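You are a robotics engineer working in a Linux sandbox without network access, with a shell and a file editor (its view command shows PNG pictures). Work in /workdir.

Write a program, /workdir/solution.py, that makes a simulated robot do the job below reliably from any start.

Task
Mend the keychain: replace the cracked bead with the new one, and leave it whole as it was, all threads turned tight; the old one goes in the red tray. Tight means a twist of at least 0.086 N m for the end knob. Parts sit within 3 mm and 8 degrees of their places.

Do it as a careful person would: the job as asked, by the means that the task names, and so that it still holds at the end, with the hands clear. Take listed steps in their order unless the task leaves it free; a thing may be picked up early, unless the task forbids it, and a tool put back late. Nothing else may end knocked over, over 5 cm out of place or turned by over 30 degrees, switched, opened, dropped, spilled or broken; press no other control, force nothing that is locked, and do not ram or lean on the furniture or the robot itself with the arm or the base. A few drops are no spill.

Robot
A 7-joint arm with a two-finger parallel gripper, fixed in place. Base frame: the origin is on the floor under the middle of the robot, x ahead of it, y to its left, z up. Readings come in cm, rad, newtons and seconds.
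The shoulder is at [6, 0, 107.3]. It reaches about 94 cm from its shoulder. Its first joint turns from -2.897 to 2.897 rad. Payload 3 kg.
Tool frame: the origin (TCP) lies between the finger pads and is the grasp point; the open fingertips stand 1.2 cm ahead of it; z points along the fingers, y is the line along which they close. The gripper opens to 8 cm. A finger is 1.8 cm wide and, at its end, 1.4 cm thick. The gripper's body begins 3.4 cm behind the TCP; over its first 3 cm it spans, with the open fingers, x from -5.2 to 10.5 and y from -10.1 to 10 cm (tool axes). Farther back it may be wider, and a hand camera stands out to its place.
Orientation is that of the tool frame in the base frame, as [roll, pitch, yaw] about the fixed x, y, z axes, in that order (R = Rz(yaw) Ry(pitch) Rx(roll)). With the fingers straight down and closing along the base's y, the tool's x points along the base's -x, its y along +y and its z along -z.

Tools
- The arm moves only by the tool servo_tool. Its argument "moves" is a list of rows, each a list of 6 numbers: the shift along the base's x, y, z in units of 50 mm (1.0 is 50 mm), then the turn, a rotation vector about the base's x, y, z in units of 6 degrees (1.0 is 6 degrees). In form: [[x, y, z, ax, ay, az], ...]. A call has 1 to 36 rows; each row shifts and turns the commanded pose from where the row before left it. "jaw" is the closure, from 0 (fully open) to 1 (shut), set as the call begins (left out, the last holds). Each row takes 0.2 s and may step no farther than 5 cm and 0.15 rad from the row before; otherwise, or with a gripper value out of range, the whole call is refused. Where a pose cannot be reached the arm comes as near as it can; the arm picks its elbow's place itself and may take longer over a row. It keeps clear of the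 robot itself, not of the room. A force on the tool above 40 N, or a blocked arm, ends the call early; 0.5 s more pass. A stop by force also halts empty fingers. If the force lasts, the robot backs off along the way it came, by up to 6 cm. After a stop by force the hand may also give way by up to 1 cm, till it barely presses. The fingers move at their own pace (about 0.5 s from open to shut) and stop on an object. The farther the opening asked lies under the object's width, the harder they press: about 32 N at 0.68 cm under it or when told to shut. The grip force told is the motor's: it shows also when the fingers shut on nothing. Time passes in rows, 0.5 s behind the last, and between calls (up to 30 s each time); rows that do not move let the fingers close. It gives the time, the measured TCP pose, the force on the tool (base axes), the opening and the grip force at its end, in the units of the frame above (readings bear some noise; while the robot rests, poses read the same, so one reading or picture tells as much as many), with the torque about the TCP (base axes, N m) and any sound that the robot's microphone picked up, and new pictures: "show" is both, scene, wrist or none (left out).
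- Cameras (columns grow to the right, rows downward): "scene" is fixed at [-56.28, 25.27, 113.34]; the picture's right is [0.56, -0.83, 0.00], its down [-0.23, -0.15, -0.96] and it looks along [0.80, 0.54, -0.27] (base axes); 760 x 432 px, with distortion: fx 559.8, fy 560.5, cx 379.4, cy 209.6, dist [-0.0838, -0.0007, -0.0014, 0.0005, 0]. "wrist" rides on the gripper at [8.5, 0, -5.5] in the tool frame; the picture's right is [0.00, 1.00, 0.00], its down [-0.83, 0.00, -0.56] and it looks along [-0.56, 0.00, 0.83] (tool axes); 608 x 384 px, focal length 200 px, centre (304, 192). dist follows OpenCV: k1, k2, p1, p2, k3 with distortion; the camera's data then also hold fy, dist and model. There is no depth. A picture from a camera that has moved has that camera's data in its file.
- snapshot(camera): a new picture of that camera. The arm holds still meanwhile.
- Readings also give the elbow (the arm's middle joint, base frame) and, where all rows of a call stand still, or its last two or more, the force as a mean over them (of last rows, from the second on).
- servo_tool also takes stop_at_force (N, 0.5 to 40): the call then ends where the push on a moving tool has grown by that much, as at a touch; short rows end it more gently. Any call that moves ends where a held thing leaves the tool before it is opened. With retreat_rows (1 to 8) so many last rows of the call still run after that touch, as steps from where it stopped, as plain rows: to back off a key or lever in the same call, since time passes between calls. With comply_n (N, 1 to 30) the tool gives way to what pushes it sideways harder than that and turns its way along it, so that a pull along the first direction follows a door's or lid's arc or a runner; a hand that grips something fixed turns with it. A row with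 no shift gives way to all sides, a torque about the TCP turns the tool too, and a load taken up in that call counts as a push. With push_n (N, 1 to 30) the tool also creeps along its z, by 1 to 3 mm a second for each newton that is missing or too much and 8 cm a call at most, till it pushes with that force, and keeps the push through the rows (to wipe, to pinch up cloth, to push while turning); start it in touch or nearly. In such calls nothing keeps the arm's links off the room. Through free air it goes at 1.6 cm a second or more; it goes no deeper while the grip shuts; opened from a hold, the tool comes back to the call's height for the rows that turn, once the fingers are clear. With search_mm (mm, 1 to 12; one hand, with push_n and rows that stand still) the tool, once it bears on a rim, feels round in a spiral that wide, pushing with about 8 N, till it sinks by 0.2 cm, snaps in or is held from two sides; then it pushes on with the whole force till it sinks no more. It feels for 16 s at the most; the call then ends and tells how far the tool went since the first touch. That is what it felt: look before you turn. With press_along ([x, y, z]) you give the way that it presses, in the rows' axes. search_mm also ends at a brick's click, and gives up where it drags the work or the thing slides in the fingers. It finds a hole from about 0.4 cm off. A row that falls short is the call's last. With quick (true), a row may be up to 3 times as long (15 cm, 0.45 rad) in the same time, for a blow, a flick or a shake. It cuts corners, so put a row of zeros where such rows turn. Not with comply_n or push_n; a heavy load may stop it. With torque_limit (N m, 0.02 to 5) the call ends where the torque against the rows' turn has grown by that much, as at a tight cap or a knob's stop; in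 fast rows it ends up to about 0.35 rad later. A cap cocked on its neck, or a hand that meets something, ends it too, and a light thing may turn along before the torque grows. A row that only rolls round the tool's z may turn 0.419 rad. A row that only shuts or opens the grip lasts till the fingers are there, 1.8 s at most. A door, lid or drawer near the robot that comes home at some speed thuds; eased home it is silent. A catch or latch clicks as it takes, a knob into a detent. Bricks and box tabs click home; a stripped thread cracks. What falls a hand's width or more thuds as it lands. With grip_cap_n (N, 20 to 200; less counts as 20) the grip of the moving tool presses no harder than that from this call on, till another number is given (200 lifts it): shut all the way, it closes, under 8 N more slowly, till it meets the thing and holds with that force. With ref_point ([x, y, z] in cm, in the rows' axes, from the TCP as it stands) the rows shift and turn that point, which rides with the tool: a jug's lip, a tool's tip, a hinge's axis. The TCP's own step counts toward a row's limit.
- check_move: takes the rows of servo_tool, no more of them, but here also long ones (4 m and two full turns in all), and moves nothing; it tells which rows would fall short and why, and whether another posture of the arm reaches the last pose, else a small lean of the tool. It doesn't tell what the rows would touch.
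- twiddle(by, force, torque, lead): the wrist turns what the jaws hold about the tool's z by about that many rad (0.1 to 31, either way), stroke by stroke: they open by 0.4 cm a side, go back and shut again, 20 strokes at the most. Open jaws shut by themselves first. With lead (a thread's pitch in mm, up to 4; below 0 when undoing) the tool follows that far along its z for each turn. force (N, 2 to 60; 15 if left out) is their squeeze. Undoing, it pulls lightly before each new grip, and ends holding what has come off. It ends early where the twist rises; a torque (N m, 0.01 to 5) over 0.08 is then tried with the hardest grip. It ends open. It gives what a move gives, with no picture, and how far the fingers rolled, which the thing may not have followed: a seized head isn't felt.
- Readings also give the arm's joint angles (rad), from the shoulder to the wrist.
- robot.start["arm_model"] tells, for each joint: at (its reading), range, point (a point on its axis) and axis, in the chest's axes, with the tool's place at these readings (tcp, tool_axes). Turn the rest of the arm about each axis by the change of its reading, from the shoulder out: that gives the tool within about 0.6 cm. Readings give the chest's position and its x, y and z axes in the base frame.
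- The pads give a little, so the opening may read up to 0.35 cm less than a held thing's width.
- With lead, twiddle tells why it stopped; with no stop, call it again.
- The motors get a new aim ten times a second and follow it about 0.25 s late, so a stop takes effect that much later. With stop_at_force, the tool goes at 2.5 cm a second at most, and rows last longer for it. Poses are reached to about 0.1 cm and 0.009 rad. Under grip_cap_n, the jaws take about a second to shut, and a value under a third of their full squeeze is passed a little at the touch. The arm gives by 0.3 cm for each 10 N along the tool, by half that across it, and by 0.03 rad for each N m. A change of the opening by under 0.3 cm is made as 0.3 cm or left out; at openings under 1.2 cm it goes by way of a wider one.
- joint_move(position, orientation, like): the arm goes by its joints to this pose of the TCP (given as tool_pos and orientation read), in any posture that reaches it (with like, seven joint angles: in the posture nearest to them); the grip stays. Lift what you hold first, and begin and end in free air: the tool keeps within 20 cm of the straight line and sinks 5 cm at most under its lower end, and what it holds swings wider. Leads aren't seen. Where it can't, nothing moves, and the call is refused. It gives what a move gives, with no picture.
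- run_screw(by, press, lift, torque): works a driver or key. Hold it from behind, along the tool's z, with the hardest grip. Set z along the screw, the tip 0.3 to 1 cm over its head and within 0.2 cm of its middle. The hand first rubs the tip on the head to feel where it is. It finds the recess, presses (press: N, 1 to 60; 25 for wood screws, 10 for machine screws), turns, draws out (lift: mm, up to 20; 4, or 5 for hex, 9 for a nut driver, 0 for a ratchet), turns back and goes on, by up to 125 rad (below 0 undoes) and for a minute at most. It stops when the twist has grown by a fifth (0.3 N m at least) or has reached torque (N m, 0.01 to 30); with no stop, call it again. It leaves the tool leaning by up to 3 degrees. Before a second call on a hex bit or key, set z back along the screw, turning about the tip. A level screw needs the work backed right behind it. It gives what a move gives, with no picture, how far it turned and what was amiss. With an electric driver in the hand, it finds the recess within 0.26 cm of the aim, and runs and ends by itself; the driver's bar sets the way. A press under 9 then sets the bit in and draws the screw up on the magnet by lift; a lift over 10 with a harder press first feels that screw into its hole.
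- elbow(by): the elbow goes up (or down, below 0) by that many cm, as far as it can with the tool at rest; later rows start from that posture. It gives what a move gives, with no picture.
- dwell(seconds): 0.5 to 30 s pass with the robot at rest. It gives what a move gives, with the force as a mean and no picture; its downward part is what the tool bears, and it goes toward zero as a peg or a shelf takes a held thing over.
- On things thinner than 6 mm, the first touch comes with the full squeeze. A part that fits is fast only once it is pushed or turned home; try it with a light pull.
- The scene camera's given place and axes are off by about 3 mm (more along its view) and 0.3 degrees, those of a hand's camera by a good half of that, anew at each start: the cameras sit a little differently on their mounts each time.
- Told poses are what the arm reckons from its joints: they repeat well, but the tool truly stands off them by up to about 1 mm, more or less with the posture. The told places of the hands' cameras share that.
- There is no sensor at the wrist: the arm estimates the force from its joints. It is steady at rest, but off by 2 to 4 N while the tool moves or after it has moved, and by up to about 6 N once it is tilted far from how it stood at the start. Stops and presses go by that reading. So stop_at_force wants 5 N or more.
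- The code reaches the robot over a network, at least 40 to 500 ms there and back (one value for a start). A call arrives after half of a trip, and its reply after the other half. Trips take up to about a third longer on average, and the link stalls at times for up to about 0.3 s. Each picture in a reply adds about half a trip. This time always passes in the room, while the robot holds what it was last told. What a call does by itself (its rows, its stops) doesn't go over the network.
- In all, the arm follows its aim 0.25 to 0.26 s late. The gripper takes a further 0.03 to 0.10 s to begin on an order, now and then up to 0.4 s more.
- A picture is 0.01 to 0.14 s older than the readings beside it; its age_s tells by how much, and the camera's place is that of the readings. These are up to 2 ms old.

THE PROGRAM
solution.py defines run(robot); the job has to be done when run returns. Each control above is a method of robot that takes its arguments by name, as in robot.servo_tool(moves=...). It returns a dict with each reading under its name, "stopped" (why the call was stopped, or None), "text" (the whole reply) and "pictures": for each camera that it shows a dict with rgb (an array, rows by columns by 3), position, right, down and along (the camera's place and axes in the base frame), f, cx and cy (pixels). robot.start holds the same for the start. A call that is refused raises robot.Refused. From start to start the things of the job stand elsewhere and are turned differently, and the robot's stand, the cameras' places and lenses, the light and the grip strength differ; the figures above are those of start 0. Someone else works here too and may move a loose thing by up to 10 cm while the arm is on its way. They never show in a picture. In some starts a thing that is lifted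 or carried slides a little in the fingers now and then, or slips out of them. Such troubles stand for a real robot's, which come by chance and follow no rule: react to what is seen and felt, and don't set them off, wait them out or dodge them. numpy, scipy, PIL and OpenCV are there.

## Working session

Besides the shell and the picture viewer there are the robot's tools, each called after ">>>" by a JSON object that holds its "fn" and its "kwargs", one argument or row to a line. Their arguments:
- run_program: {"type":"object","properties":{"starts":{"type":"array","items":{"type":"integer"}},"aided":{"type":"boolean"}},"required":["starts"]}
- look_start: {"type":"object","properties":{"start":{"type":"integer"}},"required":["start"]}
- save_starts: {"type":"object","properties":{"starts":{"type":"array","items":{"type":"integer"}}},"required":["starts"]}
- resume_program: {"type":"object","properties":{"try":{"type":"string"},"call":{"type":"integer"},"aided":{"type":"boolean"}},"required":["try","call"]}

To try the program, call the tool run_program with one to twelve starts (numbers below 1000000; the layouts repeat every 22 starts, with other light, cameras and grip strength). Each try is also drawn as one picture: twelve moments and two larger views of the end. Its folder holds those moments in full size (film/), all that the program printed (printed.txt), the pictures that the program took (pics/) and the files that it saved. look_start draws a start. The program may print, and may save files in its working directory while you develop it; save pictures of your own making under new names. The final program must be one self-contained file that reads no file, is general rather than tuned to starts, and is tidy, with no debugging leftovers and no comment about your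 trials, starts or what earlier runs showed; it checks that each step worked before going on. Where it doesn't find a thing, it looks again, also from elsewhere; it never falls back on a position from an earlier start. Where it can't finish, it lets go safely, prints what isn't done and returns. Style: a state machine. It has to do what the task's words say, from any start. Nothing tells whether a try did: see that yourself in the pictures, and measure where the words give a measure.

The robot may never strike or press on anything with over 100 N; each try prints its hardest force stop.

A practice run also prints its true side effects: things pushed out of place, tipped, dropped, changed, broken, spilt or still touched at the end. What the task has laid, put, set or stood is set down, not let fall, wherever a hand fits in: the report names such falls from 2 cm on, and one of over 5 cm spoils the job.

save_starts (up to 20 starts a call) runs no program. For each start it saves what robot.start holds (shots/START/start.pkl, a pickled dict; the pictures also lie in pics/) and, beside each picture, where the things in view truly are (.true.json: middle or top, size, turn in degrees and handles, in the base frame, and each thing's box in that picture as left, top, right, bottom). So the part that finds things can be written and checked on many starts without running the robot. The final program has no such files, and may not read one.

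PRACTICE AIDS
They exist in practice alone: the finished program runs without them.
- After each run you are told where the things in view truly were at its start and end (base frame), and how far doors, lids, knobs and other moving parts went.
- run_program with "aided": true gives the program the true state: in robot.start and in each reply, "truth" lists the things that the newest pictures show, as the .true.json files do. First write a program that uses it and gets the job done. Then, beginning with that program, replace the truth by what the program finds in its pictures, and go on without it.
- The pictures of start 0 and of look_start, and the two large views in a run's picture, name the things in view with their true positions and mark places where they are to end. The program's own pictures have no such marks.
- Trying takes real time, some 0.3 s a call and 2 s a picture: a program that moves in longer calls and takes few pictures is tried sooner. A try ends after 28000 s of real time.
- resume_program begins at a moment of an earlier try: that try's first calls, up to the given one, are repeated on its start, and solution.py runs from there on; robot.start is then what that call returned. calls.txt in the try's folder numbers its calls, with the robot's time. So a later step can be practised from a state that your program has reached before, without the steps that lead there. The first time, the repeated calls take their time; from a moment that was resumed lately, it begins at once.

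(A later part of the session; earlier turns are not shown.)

```bash
cd /workdir/my && sed -n 1,520p src/d_job.py
```

```text
# ---------------------------------------------------------------------------------------------
# Finding and handling the parts
# ---------------------------------------------------------------------------------------------

HOVER, OVERVIEW = 17.4, 32.0     # heights of the TCP over the table for a look at the bar, and at all
LYING = (1.0, 1.6, 2.2)          # heights of a loose part's middle over the table
BAR_PIVOT = 2.0                  # height of the point in the holder about which the bar can lean
GRIP_DEPTH = 0.4                 # a part's middle sits this far ahead of the TCP
FINGER_ROOM = 1.4                # the fingers open this much wider than a part
SOUND, DAMAGED = 0.02, 0.045     # a bead with a share of marks beyond these is surely the one or the other


class Hold(NamedTuple):
    """A part in the fingers, with its middle and its axis in the tool frame."""
    part: Part
    centre: np.ndarray
    axis: np.ndarray
    sure: bool                   # gripped squarely, so that it cannot have turned as the fingers shut


def standing_pitch(part, axis):
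    """The pitch at which a part stands upright that has this axis in the tool frame."""
    pitch = np.arctan2(axis[0], -axis[2])
    return (pitch + np.pi / 2) % np.pi - np.pi / 2 if part.reversible else pitch


class Workshop:
    """What the robot knows of the table, and the skills that the steps of the job are made of."""

    def __init__(self, robot):
        self.arm = Arm(robot)
        self.knob = Part("end knob", "gold", KNOB, 13.8)
        self.pink = Part("pink bead", "pink", SMALL_BEAD, 12.05)
        self.cracked = Part("cracked bead", "teal", LARGE_BEAD, 10.1)
        self.new = Part("new bead", "teal", LARGE_BEAD, 10.1)
        self.purple = Part("purple bead", "purple", SMALL_BEAD, 5.55)
        self.rod = Part("bar's end", "rod", ROD_END, ROD_TOP)
        self.foot = self.terrain = self.hold = None
        self.bar_axis = UP
        self.overview = []
        self.failed_grasps = []
        self.scrapped = False

    # Getting about

    def over_bar(self, height, turn=0.0, pitch=0.0):
        return Pose(self.foot + height * UP, azimuth(self.foot) + turn, pitch)

    def near_bar(self, part):
        return (part.centre is not None and level_distance(part.centre, self.foot) < 3
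                and part.centre[2] > self.foot[2] + 5)

    def travel(self, goal):
        route = self.terrain.route(self.arm.pose, goal, self.arm.gap)
        self.arm.follow(route, CARRY if self.hold else FAST)

    def above(self, pose):
        """The lowest pose straight over this one from which the hand can move about."""
        height = self.terrain.safe_height(pose, max(self.arm.gap, 4))
        return pose.at(at_height(pose.position, max(height, pose.position[2])))

    def rise(self):
        self.arm.move(self.above(self.arm.pose), GENTLE)

    # Looking

    def views_from_above(self, offsets):
        """Views from high over the table, at these offsets (ahead, to the left) from the bar."""
        arm, views, heading = self.arm, [], azimuth(self.foot)
        high = self.foot + OVERVIEW * UP
        arm.move(arm.pose.at(at_height(arm.position, high[2])).drawn_in())
        for forward, left in offsets:
            place = high + forward * direction(heading) + left * direction(heading + np.pi / 2)
            arm.move(Pose(place, heading).drawn_in())
            views.append(arm.look())
        return views

    def survey(self, wide=False):
        """Look the table over and map it afresh."""
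        offsets = [(-16, 0), (-3, -16), (-3, 16), (-3, 0)]
        if wide:
            offsets = [(-16, -32), (0, -30), (-16, 32), (0, 30)] + offsets
        self.overview = self.views_from_above(offsets)
        self.map_table()

    def map_table(self):
        self.terrain = Terrain(self.foot, self.overview[-1])
        self.terrain.update(self.overview)

    def look_at_bar(self, height=HOVER):
        views = []
        turns = (1.2, 0, -1.2) if self.arm.pose.heading > azimuth(self.foot) else (-1.2, 0, 1.2)
        for turn in turns:
            if level_distance(self.arm.position, self.foot) > 3:
                self.travel(self.over_bar(height + 1, turn))
            self.arm.move(self.over_bar(height, turn))
            views.append(self.arm.look())
        return views

    def seen_on_bar(self, views, part, slack=0.6):
        """Whether the part is on the bar, which may lean; if so, its pose is noted."""
        pivot, seat = self.foot + BAR_PIVOT * UP, self.foot + part.seat * UP
        in_line = pivot + (part.seat - BAR_PIVOT) * self.bar_axis
        found = fit_part(views, part, likeliest(views, part, grid(seat, (2.5, 2.5, slack), 0.25)), reach=10)
        seen = max((fit_part(views, part, centre, unit(centre - pivot)) for centre in (in_line, found.centre)),
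                   key=lambda sighting: sighting.score)
        if seen.score < 0.33 or abs(seen.centre[2] - seat[2]) > slack + 0.3:
            return False
        part.centre, part.axis = seen.centre, seen.axis
        self.bar_axis = unit(seen.centre - pivot)
        return True

    def candidates(self, views, part):
        """Places on the table where two or more views show the part's colour, size and shape."""
        if len(views) < 2:
            return []
        places = np.vstack([self.terrain.points + height * UP for height in LYING])
        places = places[sum(view.read(view.mask(part.telling_colour), places) for view in views) > 1.5]
        if not len(places):
            return []
        scores, found = np.sort([roundness(view, part, places) for view in views], axis=0), []
        for k in np.argsort(-scores.mean(0)):
            if (scores[-2, k] > 0.58 and all(level_distance(places[k], other) > 3 for other in found)
                    and level_distance(places[k], self.foot) > CLAMP_RADIUS
                    and self.terrain.lies_free(places[k])):
                found.append(places[k])
        return found

    def viewpoints(self, point):
        """Up to four poses that show a point from near by and from different sides."""
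        options = []
        for heading, beyond, pitch in product(headings(point, 0.35), (0, 6.5, -5), (0, -0.3, 0.4)):
            pose = self.above(Pose(point + beyond * direction(heading) + 3.3 * UP, heading, pitch))
            eye = pose.position + pose.rotation @ self.arm.mount
            sight = unit(point - eye)
            if (pose.reachable() and (sight @ pose.rotation)[2] > 0.6 and (sight @ pose.rotation)[0] < 0
                    and self.terrain.in_sight(eye, point)):
                options.append((pose, sight, np.linalg.norm(point - eye) + 8 * abs(pitch)))
        chosen = []
        for _ in range(min(4, len(options))):
            def worth(option):
                apart = min((np.linalg.norm(option[1] - other[1]) for other in chosen), default=1)
                return min(apart, 0.9) / option[2]
            chosen.append(max(options, key=worth))
        poses = sorted((option[0] for option in chosen), key=lambda pose: pose.heading)
        nearer_end = poses and self.arm.pose.heading > (poses[0].heading + poses[-1].heading) / 2
        return poses[::-1] if nearer_end else poses

    def examine(self, part, place):
        """Whether the part lies at rest at or near a place; if so, its pose is noted."""
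        for _ in range(3):
            views = []
            for pose in self.viewpoints(at_height(place, self.foot[2] + 1.4)):
                self.travel(pose)
                views.append(self.arm.look())
            self.terrain.update(views)
            offset, place = min(((level_distance(p, place), p) for p in self.candidates(views, part)),
                                key=lambda pair: pair[0], default=(np.inf, None))
            if offset > 12:
                return False
            if offset > 2:
                continue
            seen = fit_loose_part(views, part, fit_part(views, part, place, reach=10).centre)
            if seen.score > 0.3 and 0.6 < seen.centre[2] - self.foot[2] < 3.2:
                marks = damaged_share(views, part, seen.centre, seen.axis)
                if (part is self.new and marks > DAMAGED) or (part is self.cracked and marks < SOUND):
                    return False
                part.centre, part.axis = seen.centre, seen.axis
                self.terrain.occupy(part.centre, part.radius)
                return True
        return False

    def failures_at(self, place):
        return [grasp for grasp in self.failed_grasps if level_distance(grasp.position, place) < 1.2]

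    def locate(self, part):
        """Find a part: where it last was, else on the bar, else anywhere on the table."""
        self.arm.open(4.5)
        if self.near_bar(part):
            if self.seen_on_bar(self.look_at_bar(), part):
                return
        elif part.centre is not None and len(self.failures_at(part.centre)) < 3:
            if self.examine(part, part.centre):
                return
        last = self.foot if part.centre is None else part.centre
        taken = [p.centre for p in (self.new, self.cracked) if p is not part and p.centre is not None]

        def unlikeliness(place):
            return (level_distance(place, last) + 10 * len(self.failures_at(place))
                    + 100 * any(level_distance(place, other) < 1.5 for other in taken))

        for wide in (False, True):
            self.survey(wide)
            places = sorted(self.candidates(self.overview, part), key=unlikeliness)
            if any(self.examine(part, place) for place in places[:4]):
                return
        raise Trouble(f"the {part.name} is nowhere to be seen")

    # Picking up

    def take(self, part):
        """Close on a part and note how it sits in the fingers."""
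        self.arm.grip()
        if not 1.3 * part.radius < self.arm.gap < 2.4 * part.radius:
            raise Trouble(f"the fingers missed the {part.name}")
        centre = (part.centre - self.arm.position) @ self.arm.rotation
        axis = part.axis @ self.arm.rotation
        sure = abs(axis[1]) < 0.1 and abs(centre[1]) < 0.6 and centre[2] < 0.9
        self.hold = Hold(part, centre * (1, 0, 1), axis, sure)

    def take_off_bar(self, part):
        if part is self.knob:
            raise Trouble("the end knob is on the bar, and may be on its thread")
        self.arm.open(2 * part.radius + FINGER_ROOM)
        grasp = self.over_bar(0).at(part.centre + GRIP_DEPTH * UP)
        self.arm.move(grasp.at(at_height(grasp.position, self.foot[2] + HOVER)))
        if self.arm.feel(grasp, GENTLE):
            raise Trouble(f"the fingers met something over the {part.name}")
        part.axis = UP
        self.take(part)
        self.arm.move(self.over_bar(part.seat + GRIP_DEPTH + 0.3), GENTLE)
        self.arm.move(self.over_bar(HOVER), GENTLE)

    def best_grasp(self, part):
        """The grasp that has room and from which the part can best be stood upright."""
        failures = self.failures_at(part.centre)

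        def awkwardness(pose):
            axis = part.axis @ pose.rotation
            standing = standing_pitch(part, axis)
            failed = sum(abs(np.sin(pose.heading - other.heading)) < 0.3 for other in failures)
            return (2 * abs(standing - np.clip(standing, *PITCH_RANGE)) + 4 * abs(axis[1]) + 1.5 * failed
                    + max(abs(pose.pitch), min(abs(standing), 1))
                    + 0.03 * abs(pose.heading - azimuth(part.centre)))

        pitches = np.arange(*PITCH_RANGE, 0.08)
        poses = [Pose(part.centre, *angles) for angles in product(headings(part.centre, 0.15), pitches)]
        best_cost, best = np.inf, None
        for least, pose in sorted(zip(map(awkwardness, poses), poses), key=lambda pair: pair[0]):
            # Where it is tight, the hand stands off the middle and a finger sweeps the part along.
            for forward, aside in product((0, -0.3, 0.3), (0, -1.2, 1.2, -2.4, 2.4)):
                cost = least + abs(forward) + (4 + abs(aside) if aside else 0)
                if cost >= best_cost:
                    continue
                gap = min(2 * (part.radius + abs(aside)) + FINGER_ROOM, 8)
                grasp = pose.at(part.centre + pose.rotation @ (forward, aside, -GRIP_DEPTH))
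                lift, along = self.terrain.finger_floor(grasp, gap) + 0.05 - grasp.position[2], pose.rotation[:, 2]
                grasp = grasp.at(grasp.position + np.clip(lift, 0, 0.25) * along / along[2])
                cost += 2 * np.clip(lift - 0.25, 0, 2)
                if cost < best_cost and grasp.reachable():
                    room = self.terrain.room(grasp, gap)
                    cost += np.inf if room < 0.2 else max(1.5 - room, 0)
                    if cost < best_cost:
                        best_cost, best = cost, (grasp, gap)
        if best is None:
            raise Trouble(f"there is no room for the hand at the {part.name}")
        return best

    def pick_up(self, part):
        if self.near_bar(part):
            return self.take_off_bar(part)
        arm, (grasp, gap) = self.arm, self.best_grasp(part)
        arm.open(gap)
        self.travel(self.above(grasp))
        self.failed_grasps.append(grasp)
        if arm.position[2] > grasp.position[2] + 5 and arm.feel(grasp.raised(4), GENTLE):
            raise Trouble(f"the hand met something over the {part.name}")
        view = arm.look()
        if (self.terrain.in_sight(view.eye, part.centre)
                and fit_part([view], part, part.centre, part.axis, spread=(0.03,) * 3).score < 0.2):
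            raise Trouble(f"the {part.name} has moved")
        if arm.feel(grasp, 0.4):
            if arm.position[2] > grasp.position[2] + 1.1:
                raise Trouble(f"the fingers met something beside the {part.name}")
            arm.move(arm.pose.raised(0.1))
        self.take(part)
        self.rise()
        self.failed_grasps.pop()

    def fetch_upright(self, part, leeway):
        """Get a part well into the fingers, so that it stands upright at a pitch within the leeway."""
        for _ in range(8):
            self.locate(part)
            self.pick_up(part)
            if self.hold.sure and abs(standing_pitch(part, self.hold.axis)) <= leeway:
                return
            self.set_aside()
        raise Trouble(f"the {part.name} does not stay upright")

    # Putting down

    def check_hold(self):
        """See how far the held part has slid down in the fingers."""
        part, centre, axis, _ = self.hold
        view, rotation = self.arm.look(), self.arm.rotation
        centre, axis = self.arm.position + rotation @ centre, rotation @ axis
        seen = max((fit_part([view], part, centre - slid * UP, axis, spread=(0.01, 0.01, 0.5))
                    for slid in (0, 0.4, 0.8)), key=lambda sighting: sighting.score)
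        if self.arm.gap < part.radius:
            raise Trouble(f"the {part.name} has left the fingers")
        if seen.score > 0.25:
            self.hold = self.hold._replace(centre=(seen.centre - self.arm.position) @ rotation)

    def holding_at(self, centre, heading, pitch):
        """The pose that brings the held part's middle to a point."""
        pose = Pose(centre, heading, pitch)
        return pose.at(centre - pose.rotation @ self.hold.centre)

    def let_go(self):
        part, centre, axis, _ = self.hold
        part.centre = self.arm.position + self.arm.rotation @ centre
        part.axis = self.arm.rotation @ axis
        self.hold = None
        self.arm.open(2 * part.radius + FINGER_ROOM)

    def lower_onto(self, ground, heading, pitch):
        """Lower the held part until it or the fingertips rest on the ground there, and let go."""
        self.travel(self.above(self.holding_at(ground + 3 * UP, heading, pitch)))
        self.check_hold()
        part, _, axis, _ = self.hold
        height = part.extent(-(Pose(ground, heading, pitch).rotation @ axis)[2])
        resting = self.holding_at(ground + height * UP, heading, pitch)
        self.arm.move(resting.raised(0.8), GENTLE)
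        if not self.arm.feel(resting.raised(-0.7)):
            raise Trouble(f"the {part.name} found no ground")
        self.let_go()
        self.terrain.occupy(part.centre, part.radius)
        self.rise()

    def free_spot(self, pitch):
        """A roomy place on the bare table near the hand, and the heading to reach it with."""
        terrain = self.terrain
        from_bar = level_distance(terrain.points, self.foot)
        cost = (level_distance(terrain.points, self.arm.position) - 6 * np.minimum(terrain.elbow_room, 4.5)
                - 1.5 * np.minimum(terrain.edge_room, 14) + 3 * np.maximum(12 - from_bar, 0))
        usable = (terrain.elbow_room > 2.5)[::2, ::2]
        for ground in terrain.points[::2, ::2][usable][np.argsort(cost[::2, ::2][usable])[:400]]:
            for heading in sorted(headings(ground, 0.3), key=lambda h: abs(h - self.arm.pose.heading)):
                poses = [Pose(ground + 1.5 * UP, heading + turn, p) for turn in (0, -0.2, 0.2) for p in {pitch, 0}]
                if all(pose.reachable() and terrain.room(pose) > 2 for pose in poses):
                    return ground, heading
        raise Trouble("there is no free place on the table")

    def set_aside(self):
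        """Put the held part on the table, as nearly upright as the hand can turn it."""
        pitch = np.clip(standing_pitch(self.hold.part, self.hold.axis), *PITCH_RANGE)
        for _ in range(4):
            ground, heading = self.free_spot(pitch)
            self.travel(self.above(Pose(ground + 6 * UP, heading)))
            if self.terrain.shows_bare(self.arm.look(), ground, 2.2):
                return self.lower_onto(ground, heading, pitch)
            self.terrain.occupy(ground, 2.2)
        raise Trouble("the free places on the table keep filling up")

    def set_down_here(self):
        self.arm.feel(self.arm.pose.at(at_height(self.arm.position, self.foot[2])), 0.4)
        self.let_go()

    def offers(self, tip, turn=0.0):
        """Lower the held part on the bar's tip, a little to another side each time; yields how deep."""
        part = self.hold.part
        heading, pitch = azimuth(self.foot) + turn, standing_pitch(part, self.hold.axis)
        self.travel(self.holding_at(at_height(tip, self.foot[2] + HOVER), heading, pitch))
        ahead, entrance = direction(heading), tip + part.half_height * UP
        for forward, left in ((0, 0), (0.15, 0), (-0.15, 0), (0, 0.15), (0, -0.15), (0.3, 0), (-0.3, 0)):
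            self.check_hold()
            over = self.holding_at(entrance + forward * ahead + left * np.cross(UP, ahead), heading, pitch)
            self.arm.move(over.raised(0.5), GENTLE)
            self.arm.feel(over.raised(-0.75))
            yield over.position[2] - self.arm.position[2]
            self.arm.move(over.raised(0.8), GENTLE)
        raise Trouble(f"the {part.name} does not go on the bar")


# ---------------------------------------------------------------------------------------------
# The job
# ---------------------------------------------------------------------------------------------

STROKE = 4.8                     # a turn of the wrist from one end of its range to the other
THREAD_PITCH = 0.07
TIGHT = 0.125                    # N m
ATTEMPTS = 15


class State(Enum):
    FIND = "find the keychain"
    UNSCREW = "unscrew the end knob"
    PARK_KNOB = "put the end knob aside"
    PARK_PINK = "put the pink bead aside"
    SCRAP = "put the cracked bead in the red tray"
    THREAD_NEW = "thread the new bead"
    THREAD_PINK = "thread the pink bead"
    SCREW_ON = "start the end knob on its thread"
    TIGHTEN = "tighten the end knob"
    INSPECT = "check the keychain"
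    DONE = "done"


class Job(Workshop):
    """One method for each state; it checks its own work and returns the next state."""

    def run(self):
        state, visits = State.FIND, Counter()
        while state is not State.DONE and visits[state] < ATTEMPTS:
            visits[state] += 1
            try:
                state = getattr(self, state.name.lower())()
            except (Trouble, self.arm.robot.Refused) as trouble:
                print(f"Trying to {state.value}: {trouble}")
                self.recover()
        self.withdraw()
        left = list(State)[list(State).index(state):-1]
        print("Not done: " + "; ".join(s.value for s in left) if left else "The keychain is mended.")

    def recover(self):
        """End with empty fingers, clear of everything."""
        if self.terrain is None:
            return
        for put_down in (self.set_aside, self.set_aside, self.set_down_here):
            try:
                if self.hold and self.arm.gap > self.hold.part.radius:
                    self.rise()
                    put_down()
                elif self.hold:
                    self.let_go()
                self.arm.open(4)
                return self.rise()
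            except (Trouble, self.arm.robot.Refused) as trouble:
                print(f"While getting clear: {trouble}")

    def withdraw(self):
        if self.foot is not None:
            with suppress(Trouble, self.arm.robot.Refused):
                self.views_from_above([(-16, 0)])

    def find(self):
        arm, others = self.arm, (self.knob, self.cracked, self.purple)
        self.terrain = None
        arm.open(8)
        arm.come_to_front()
        arm.balance_white()
        views = []
        for turn in (0, -0.4, 0.4, -0.9, 0.9, -1.4):
            arm.move(around_shoulder(FRONT + turn, LOOKOUT_RADIUS, LOOKOUT_HEIGHT))
            views.append(arm.look())
            self.foot = find_keychain(views[-2:], self.pink, others)
            if self.foot is not None and len(views) > 1:
                break
        else:
            raise Trouble("no keychain in sight")
        self.survey()
        arm.calibrate(self.overview + views)
        for height in (HOVER + 3, HOVER):
            views = self.look_at_bar(height)
            if not self.seen_on_bar(views, self.knob, slack=2.5):
                raise Trouble("the end knob is not to be seen")
            self.foot, self.bar_axis = self.knob.centre - self.knob.seat * UP, UP
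        if not all(self.seen_on_bar(views, part) for part in (self.pink, self.cracked)):
            raise Trouble("the keychain does not look as it should")
        self.foot = np.mean([part.centre - part.seat * UP for part in (self.knob, self.pink)], axis=0)
        self.map_table()
        self.new.centre = next(iter(self.candidates(self.overview, self.new)), None)
        return State.UNSCREW

    def pull(self, by=0.45):
        """Lift the gripped knob a little; how far it rose, and how far the two beads under it."""
        teal = self.new if self.near_bar(self.new) else self.cracked

        def heights():
            view = self.arm.look()
            return np.array([max((fit_part([view], part, part.centre + lift * UP, spread=(0.02, 0.02, 0.5))
                                  for lift in (0, by)), key=lambda seen: seen.score).centre[2]
                             for part in (self.knob, self.pink, teal)])
        before = heights()
        self.arm.move(self.arm.pose.raised(by), GENTLE)
        return heights() - before

    def unscrew(self):
        arm, knob = self.arm, self.knob
        views = self.look_at_bar()
        if not self.seen_on_bar(views, knob):
            return State.PARK_KNOB
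        start = self.over_bar(0, TURN_RANGE[0] + 0.1).at(knob.centre + 0.3 * UP)
        arm.move(start.raised(3))
        arm.open(2 * knob.radius + FINGER_ROOM)
        for _ in range(16):
            arm.move(start, GENTLE)
            self.take(knob)
            hold, self.hold = self.hold, None
            arm.roll(-STROKE)
            gripped = arm.pose
            knob_rise, *bead_rises = self.pull()
            if knob_rise > 0.2 and max(bead_rises) < 0.15:
                self.hold = hold
                arm.move(arm.pose.at(self.foot + HOVER * UP), GENTLE)
                return State.PARK_KNOB
            arm.move(gripped, GENTLE)
            arm.open(2 * knob.radius + FINGER_ROOM)
            arm.roll(STROKE)
            start = start.raised(THREAD_PITCH * STROKE / (2 * np.pi))
            knob.centre = start.position - 0.3 * UP
        raise Trouble("the knob does not come off")

    def park(self, part):
        for _ in range(7):
            if self.hold:
                self.set_aside()
                self.travel(self.arm.pose.raised(1.5))
                seen = fit_part([self.arm.look()], part, part.centre, spread=(0.1, 0.1, 0.05))
                if seen.score > 0.7 and part.axis[2] ** 2 > 0.9:
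                    return
            self.locate(part)
            if not self.near_bar(part) and part.axis[2] > 0.95:
                return
            self.pick_up(part)
        raise Trouble(f"the {part.name} does not stay put")

    def park_knob(self):
```

```bash
cd /workdir/my && sed -n 520,680p src/d_job.py; cat src/b_terrain.py
```

```text
    def park_knob(self):
        if not self.hold and self.near_bar(self.knob) and self.seen_on_bar(self.look_at_bar(), self.knob):
            return State.UNSCREW
        self.park(self.knob)
        return State.SCREW_ON if self.near_bar(self.new) else State.PARK_PINK

    def park_pink(self):
        self.park(self.pink)
        return State.SCRAP

    def scrap(self):
        bead = self.cracked
        for wide in (False, True):
            if self.terrain.tray() is None:
                self.survey(wide)
        self.locate(bead)
        if self.terrain.in_tray(bead.centre) and (self.scrapped or len(self.failures_at(bead.centre)) > 2):
            return State.THREAD_NEW
        self.pick_up(bead)
        for _ in range(4):
            ground = self.terrain.tray()
            if ground is None:
                break
            pose = self.tray_pose(ground)
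            self.travel(self.above(Pose(ground + 6.5 * UP, pose.heading)))
            self.terrain.update([self.arm.look()])
            now = self.terrain.tray()
            if now is not None and level_distance(now, ground) < 1.5:
                self.lower_onto(ground, pose.heading, pose.pitch)
                self.scrapped = True
                return State.SCRAP
        raise Trouble("the red tray is not where it was seen")

    def tray_pose(self, ground):
        upright = standing_pitch(self.hold.part, self.hold.axis)
        poses = [self.holding_at(ground + 1.2 * UP, heading, pitch)
                 for heading in headings(ground, 0.2) for pitch in np.arange(-0.4, 0.5, 0.1)]
        poses.sort(key=lambda p: abs(p.pitch - upright) + 0.05 * abs(p.heading - self.arm.pose.heading))
        for pose in poses:
            if pose.reachable() and self.terrain.room(pose.raised(-0.3)) > 1.5:
                return pose
        raise Trouble("there is no room for the hand at the red tray")

    def bar_tip(self, views):
        """The tip of the bar, which is in line with the topmost bead that is seen on it."""
        pivot, tip = self.foot + BAR_PIVOT * UP, self.foot + ROD_TOP * UP
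        span, lowest = 2.5, self.new.seat
        bead = next((bead for bead in (self.pink, self.new) if self.seen_on_bar(views, bead)), None)
        if bead:
            tip = at_height(pivot + (ROD_TOP - BAR_PIVOT) * self.bar_axis, tip[2])
            span, lowest = 0.3, bead.seat + bead.half_height + 0.2
        seen = find_rod(views, self.rod, pivot, grid(tip, (span, span, 0), 0.05), self.foot[2] + lowest)
        if seen.score < 0.3 and not bead:
            raise Trouble("the bar's tip is not to be seen")
        return tip if seen.score < 0.3 else seen.centre

    def thread(self, bead):
        """True once the bead is seen in its place; else it is fetched and put on."""
        self.arm.open(4.5)
        views = self.look_at_bar()
        if self.seen_on_bar(views, bead):
            return True
        tip = self.bar_tip(views)
        self.fetch_upright(bead, leeway=0.33)
        next(depth for depth in self.offers(tip) if depth > 0.55)
        pose = self.arm.pose
        seated = self.holding_at(self.foot + bead.seat * UP, pose.heading, pose.pitch)
        self.arm.feel(seated.raised(-0.25), 0.3)
        self.let_go()
        self.rise()
        return False

    def thread_new(self):
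        return State.THREAD_PINK if self.thread(self.new) else State.THREAD_NEW

    def thread_pink(self):
        return State.SCREW_ON if self.thread(self.pink) else State.THREAD_PINK

    def screw_on(self):
        arm, knob = self.arm, self.knob
        arm.open(4.5)
        views = self.look_at_bar()
        if self.seen_on_bar(views, knob):
            return State.TIGHTEN
        tip = self.bar_tip(views)
        self.fetch_upright(knob, leeway=0.03)
        for _ in self.offers(tip, TURN_RANGE[1] - 0.1):
            hold, self.hold = self.hold, None              # it may now be caught on the thread
            knob.centre = arm.position + arm.rotation @ hold.centre
            arm.move(arm.pose.raised(-0.1), CREEP)
            arm.roll(STROKE)
            started = arm.pose
            knob_rise, *bead_rises = self.pull()
            if knob_rise < 0.2 or max(bead_rises) > 0.15:
                arm.move(started.raised(0.05), GENTLE)
                arm.open(2 * knob.radius + FINGER_ROOM)
                self.rise()
                return State.TIGHTEN
            self.hold = hold

    def grip_knob(self, turn, force=GRIP_FORCE):
        """Take hold of the knob on the bar, and stand the bar straight with it."""
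        arm, knob = self.arm, self.knob
        grasp = self.over_bar(0, turn).at(knob.centre + 0.3 * UP)
        arm.move(grasp.raised(3))
        arm.open(2 * knob.radius + FINGER_ROOM)
        arm.move(grasp, GENTLE)
        arm.grip(force)
        if not 1.3 * knob.radius < arm.gap < 2.4 * knob.radius:
            raise Trouble("the fingers missed the end knob")
        arm.move(grasp.at(at_height(self.foot, grasp.position[2])), CREEP)

    def tighten(self):
        arm, knob = self.arm, self.knob
        arm.open(4.5)
        if not self.seen_on_bar(self.look_at_bar(), knob):
            return State.SCREW_ON
        self.grip_knob(0)
        for _ in range(8):
            arm.note(arm.robot.twiddle(by=12, force=20, lead=10 * THREAD_PITCH, torque=TIGHT))
            stop, rolled = arm.reply["stopped"], abs(arm.reply["fingers rolled"])
            if stop and "torque" not in stop:
                raise Trouble(stop)
            height = max(arm.position[2] - self.foot[2], knob.seat + 0.3)
            arm.move(arm.pose.at(self.foot + height * UP), GENTLE)
            if stop and rolled < 1:
                break
        else:                    # it has missed the thread, and has to be put on anew
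            self.rise()
            return State.UNSCREW
        arm.move(self.over_bar(knob.seat + 0.3, 0.25))
        arm.grip(20)             # a last short twist, which the slipping of the pads keeps gentle
        arm.move(self.over_bar(knob.seat + 0.3, -0.25))
        arm.open(4.5)
        self.rise()
        return State.INSPECT

    def inspect(self):
        views = self.look_at_bar()
        for part in (self.new, self.pink, self.knob):
            if not self.seen_on_bar(views, part):
                raise Trouble(f"the {part.name} is not seen in its place")
        if self.knob.centre[2] - self.foot[2] > self.knob.seat + 0.18:      # jammed on the way
            return State.UNSCREW
        if level_distance(self.knob.centre, self.foot) > 0.4:
            self.grip_knob(0)
            self.arm.open(4.5)
            self.rise()
            return State.INSPECT
        self.survey()
        scrapped = any(map(self.terrain.in_tray, self.candidates(self.overview, self.cracked)))
        return State.DONE if scrapped else State.SCRAP


def run(robot):
    Job(robot).run()


# ---------------------------------------------------------------------------------------------
# Poses of the hand, and the room that it needs
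# ---------------------------------------------------------------------------------------------

class Pose(NamedTuple):
    """The hand looks down, its camera faces along the heading, and a pitch lifts the camera."""
    position: np.ndarray
    heading: float
    pitch: float = 0.0

    @property
    def rotation(self):
        c, s = np.cos(self.pitch), np.sin(self.pitch)
        ahead = direction(self.heading)
        return np.array([s * UP - c * ahead, (-ahead[1], ahead[0], 0), -c * UP - s * ahead]).T

    def at(self, position):
        return self._replace(position=position)

    def raised(self, by):
        return self.at(self.position + by * UP)

    def toward(self, other, share):
        return Pose(*(a + share * (b - a) for a, b in zip(self, other)))

    def wrist(self):
        """The middle and the axes of the joint that bends the hand against the forearm."""
        along, outward = self.rotation[:, 2], direction(azimuth(self.position))
        aside = unit(outward - (outward @ along) * along)
        middle = self.position - WRIST_BACK * along - WRIST_ASIDE * aside
        return middle, np.array([along, aside, np.cross(along, aside)])

    def body(self):
        """Points on the hand and the wrist, without the fingers, from the TCP."""
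        middle, axes = self.wrist()
        return np.vstack([HAND_BODY @ self.rotation.T, middle - self.position + WRIST_DRUM @ axes])

    def too_far(self):
        return np.linalg.norm(self.wrist()[0] - SHOULDER) > WRIST_REACH

    def reachable(self):
        turn = self.heading - azimuth(self.position)
        return TURN_RANGE[0] <= turn <= TURN_RANGE[1] and not self.too_far()

    def drawn_in(self):
        """This pose, moved toward the robot as far as the arm's reach calls for."""
        pose = self
        while pose.too_far():
            pose = pose.at(pose.position - 0.5 * direction(azimuth(pose.position)))
        return pose


def headings(point, step):
    """The headings that the wrist allows at a point."""
    return azimuth(point) + np.arange(TURN_RANGE[0] + 0.1, TURN_RANGE[1], step)


def slab(xs, ys, z):
    spread = [np.linspace(*span, 2 + int(np.ptp(span) / 1.2)) for span in (xs, ys)]
    return np.stack(np.meshgrid(*spread, z), -1).reshape(-1, 3)


HAND_BODY = np.vstack([
    slab((-2.2, 2.2), (-10.1, 10.1), -3.4), slab((-3.2, 3.2), (-10.1, 10.1), (-5.5, -10)),
    slab((-5.2, -2.2), (-1.7, 1.7), (-4.4, -8.7)), slab((-2.5, 2.5), (-11, 0), (-12.5, -16)),
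    slab((7, 9.5), (-1.6, 1.6), -4.8), slab((3.2, 10.9), (-1.6, 1.6), (-6.5, -9)),
    4.4 * ring(UP, 24) - 10.3 * UP, 5.5 * ring(UP, 30) - 15.8 * UP])
WRIST_DRUM = np.vstack([5.8 * ring(UP, 24) + z * UP for z in np.linspace(-12, 12, 17)])


def fingers(gap):
    one = np.array([(x, gap / 2 + share * thickness, z) for x in (-0.9, 0, 0.9) for share in (0, 0.5, 1)
                    for z, thickness in ((1.2, 1.4), (-0.8, 1.6), (-2.8, 2.6))])
    return np.vstack([one, one * (1, -1, 1)])


# ---------------------------------------------------------------------------------------------
# The table and what stands on it
# ---------------------------------------------------------------------------------------------

CELL, SPAN = 0.5, 50.0
LEVELS = {"table": 0.0, "red": 0.4, "board": 0.6, "wood": 1.2}     # things known by their colour
TRAY_RIM, SMALL_THING, CARD_SLOPE = 1.8, 3.0, 2.0
KEYCHAIN_RADIUS, KEYCHAIN_TOP, CLAMP_RADIUS = 1.3, 14.7, 2.3
FINGER_ROW = 245                 # the fingers show in a picture from this row down


def patches(mask):
    """The connected patches of a mask, the largest first."""
    labels, count = ndimage.label(mask)
    sizes = np.bincount(labels.ravel(), minlength=count + 1)[1:]
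    return (labels == 1 + k for k in np.argsort(-sizes))


class Terrain:
    """A height map around the keychain. Its first index runs away from the robot."""

    def __init__(self, foot, view):
        self.foot = foot
        ahead = direction(azimuth(foot))
        self.frame = np.array([ahead, np.cross(UP, ahead)])
        steps = np.arange(-SPAN, SPAN + CELL / 2, CELL)
        self.points = foot + np.stack(np.meshgrid(steps, steps, indexing="ij"), -1) @ self.frame
        around = view.read(view.hsv, foot + np.vstack([r * ring(UP, 60) for r in (6, 8, 10, 12)]))
        near = np.abs(around[:, None, 0] - around[:, 0]) < 8
        hue, saturation, _ = np.median(around[near[near.sum(1).argmax()]], axis=0)
        self.table_colour = (hue - 20, hue + 20, 0.5 * saturation, 2.2 * saturation)
        self.level = np.full(self.points.shape[:2], np.inf)

    def cells(self, points):
        index = np.rint(((points - self.foot) @ self.frame.T + SPAN) / CELL).astype(int)
        return tuple(np.moveaxis(np.clip(index, 0, len(self.level) - 1), -1, 0))

    def update(self, views):
        """A cell is as low as the lowest known thing seen on it, if the air over it is seen clear."""
        level, clear = np.full_like(self.level, np.inf), False
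        for view, (colour, height) in product(views, LEVELS.items()):
            mask = view.select(*COLOURS.get(colour, self.table_colour))
            mask[FINGER_ROW:] = 0
            seen = view.read(mask, self.points + height * UP) > 0.6
            seen = ndimage.binary_opening(seen, np.ones((3, 3)))
            level[seen] = np.minimum(level[seen], height)
            clear |= view.read(mask, self.points + max(height, 1.0) * UP) > 0.6
        self.level = np.where(np.isfinite(level) & clear, level, self.level)
        self.derive()

    def occupy(self, point, radius):
        self.level[level_distance(self.points, point) < radius + 0.2] = np.inf
        self.derive()

    def shows_bare(self, view, point, radius):
        disc = self.points[level_distance(self.points, point) < radius]
        return view.read(view.select(*self.table_colour), disc).mean() > 0.85

    def derive(self):
        level = self.level.copy()
        for patch in islice(patches(level == LEVELS["board"]), 3):
            if patch.sum() * CELL ** 2 > 450:          # a wall of the board's colour
                level[patch] = np.inf
        low = next(patches(ndimage.binary_closing(np.isfinite(level), np.ones((3, 3)))), False)
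        seams = ndimage.grey_dilation(np.where(np.isfinite(level), level, 0), 3)
        height = np.where(low, np.where(np.isfinite(level), level, seams), SMALL_THING)
        tray = height == LEVELS["red"]
        floor = ndimage.binary_erosion(ndimage.binary_closing(tray, iterations=4), iterations=3)
        height[tray & ~floor] = TRAY_RIM
        self.low, self.bare = low, height == 0
        # Large unknown things are taken to rise like the leaning card, from their near edge on.
        in_front = np.cumsum(low, axis=0) == 0
        large = ndimage.binary_opening(~low, np.ones((8, 8)), border_value=1) & ~in_front
        ramp = np.zeros_like(height)
        for row in range(1, len(ramp)):
            ramp[row] = (ramp[row - 1] + CARD_SLOPE * CELL) * large[row]
        height = np.where(in_front, 0, np.maximum(height, np.minimum(ramp, 27)))
        self.fine = self.foot[2] + height
        self.padded = cv2.dilate(self.fine, cv2.getStructuringElement(cv2.MORPH_ELLIPSE, (5, 5)))
        self.coarse = cv2.dilate(self.padded, np.ones((3, 3)))
        self.coarse[level_distance(self.points, self.foot) < KEYCHAIN_RADIUS + 1.7] = self.foot[2] + KEYCHAIN_TOP
        self.elbow_room = CELL * ndimage.distance_transform_edt(self.bare)
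        self.edge_room = CELL * ndimage.distance_transform_edt(~in_front)

    def floor(self, pose, offsets, heights):
        """The lowest height of the TCP at which points at these offsets clear the heights."""
        return (heights[self.cells(pose.position + offsets)] - offsets[:, 2]).max()

    def room(self, pose, gap=4.0):
        """How far the hand stays from the open keychain; below 0 if its body meets anything."""
        body = pose.body()
        if self.floor(pose, body, self.padded) + 0.2 > pose.position[2]:
            return -1.0
        hand = pose.position + np.vstack([body, fingers(gap) @ pose.rotation.T])
        low = hand[hand[:, 2] < self.foot[2] + ROD_TOP + 0.5]
        return level_distance(low, self.foot).min(initial=99) - KEYCHAIN_RADIUS

    def finger_floor(self, pose, gap):
        return self.floor(pose, fingers(gap) @ pose.rotation.T, self.fine)

    def safe_height(self, pose, gap):
        """The height from which on the hand, and what it may hold, can move about."""
        nose = np.vstack([fingers(gap), slab((-1, 1), (-gap / 2, gap / 2), 1.7)])
        return self.floor(pose, np.vstack([pose.body(), nose @ pose.rotation.T]), self.coarse) + 1.0

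    def route(self, start, goal, gap):
        """Poses from start to goal that stay low, and rise over whatever is in the way."""
        count = 1 + int(max(level_distance(start.position, goal.position) / 2,
                            (abs(goal.heading - start.heading) + abs(goal.pitch - start.pitch)) / 0.13))
        poses = [start.toward(goal, k / count) for k in range(count + 1)]
        heights = np.array([self.safe_height(pose, gap) for pose in poses])
        heights = np.maximum(heights, min(start.position[2], goal.position[2]))
        heights = ndimage.maximum_filter1d(heights, 3)
        heights[[0, -1]] = np.maximum(heights[[0, -1]], (start.position[2], goal.position[2]))
        apart = np.abs(np.subtract.outer(range(count + 1), range(count + 1)))
        heights = (heights - 4.0 * apart).max(1)
        return [pose.at(at_height(pose.position, z)) for pose, z in zip(poses, heights)] + [goal]

    def in_sight(self, eye, point):
        line = point + np.linspace(2.5, np.linalg.norm(eye - point), 30)[:, None] * unit(eye - point)
        heights = np.where(level_distance(line, self.foot) < CLAMP_RADIUS,
                           self.foot[2] + KEYCHAIN_TOP, self.fine[self.cells(line)])
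        return np.all(line[:, 2] >= heights)

    def lies_free(self, point):
        """Whether mostly table or other low things surround a point."""
        return self.low[self.cells(point + 2.5 * ring(UP, 16))].mean() > 0.4

    def in_tray(self, point):
        return np.mean(self.level[self.cells(point + 2.5 * ring(UP, 16))] == LEVELS["red"]) > 0.6

    def tray(self):
        """The middle of the red tray's floor, or None."""
        patch = next(patches(self.level == LEVELS["red"]), None)
        if patch is None or patch.sum() * CELL ** 2 < 40:
            return None
        return self.points[patch].mean(0) + LEVELS["red"] * UP
```

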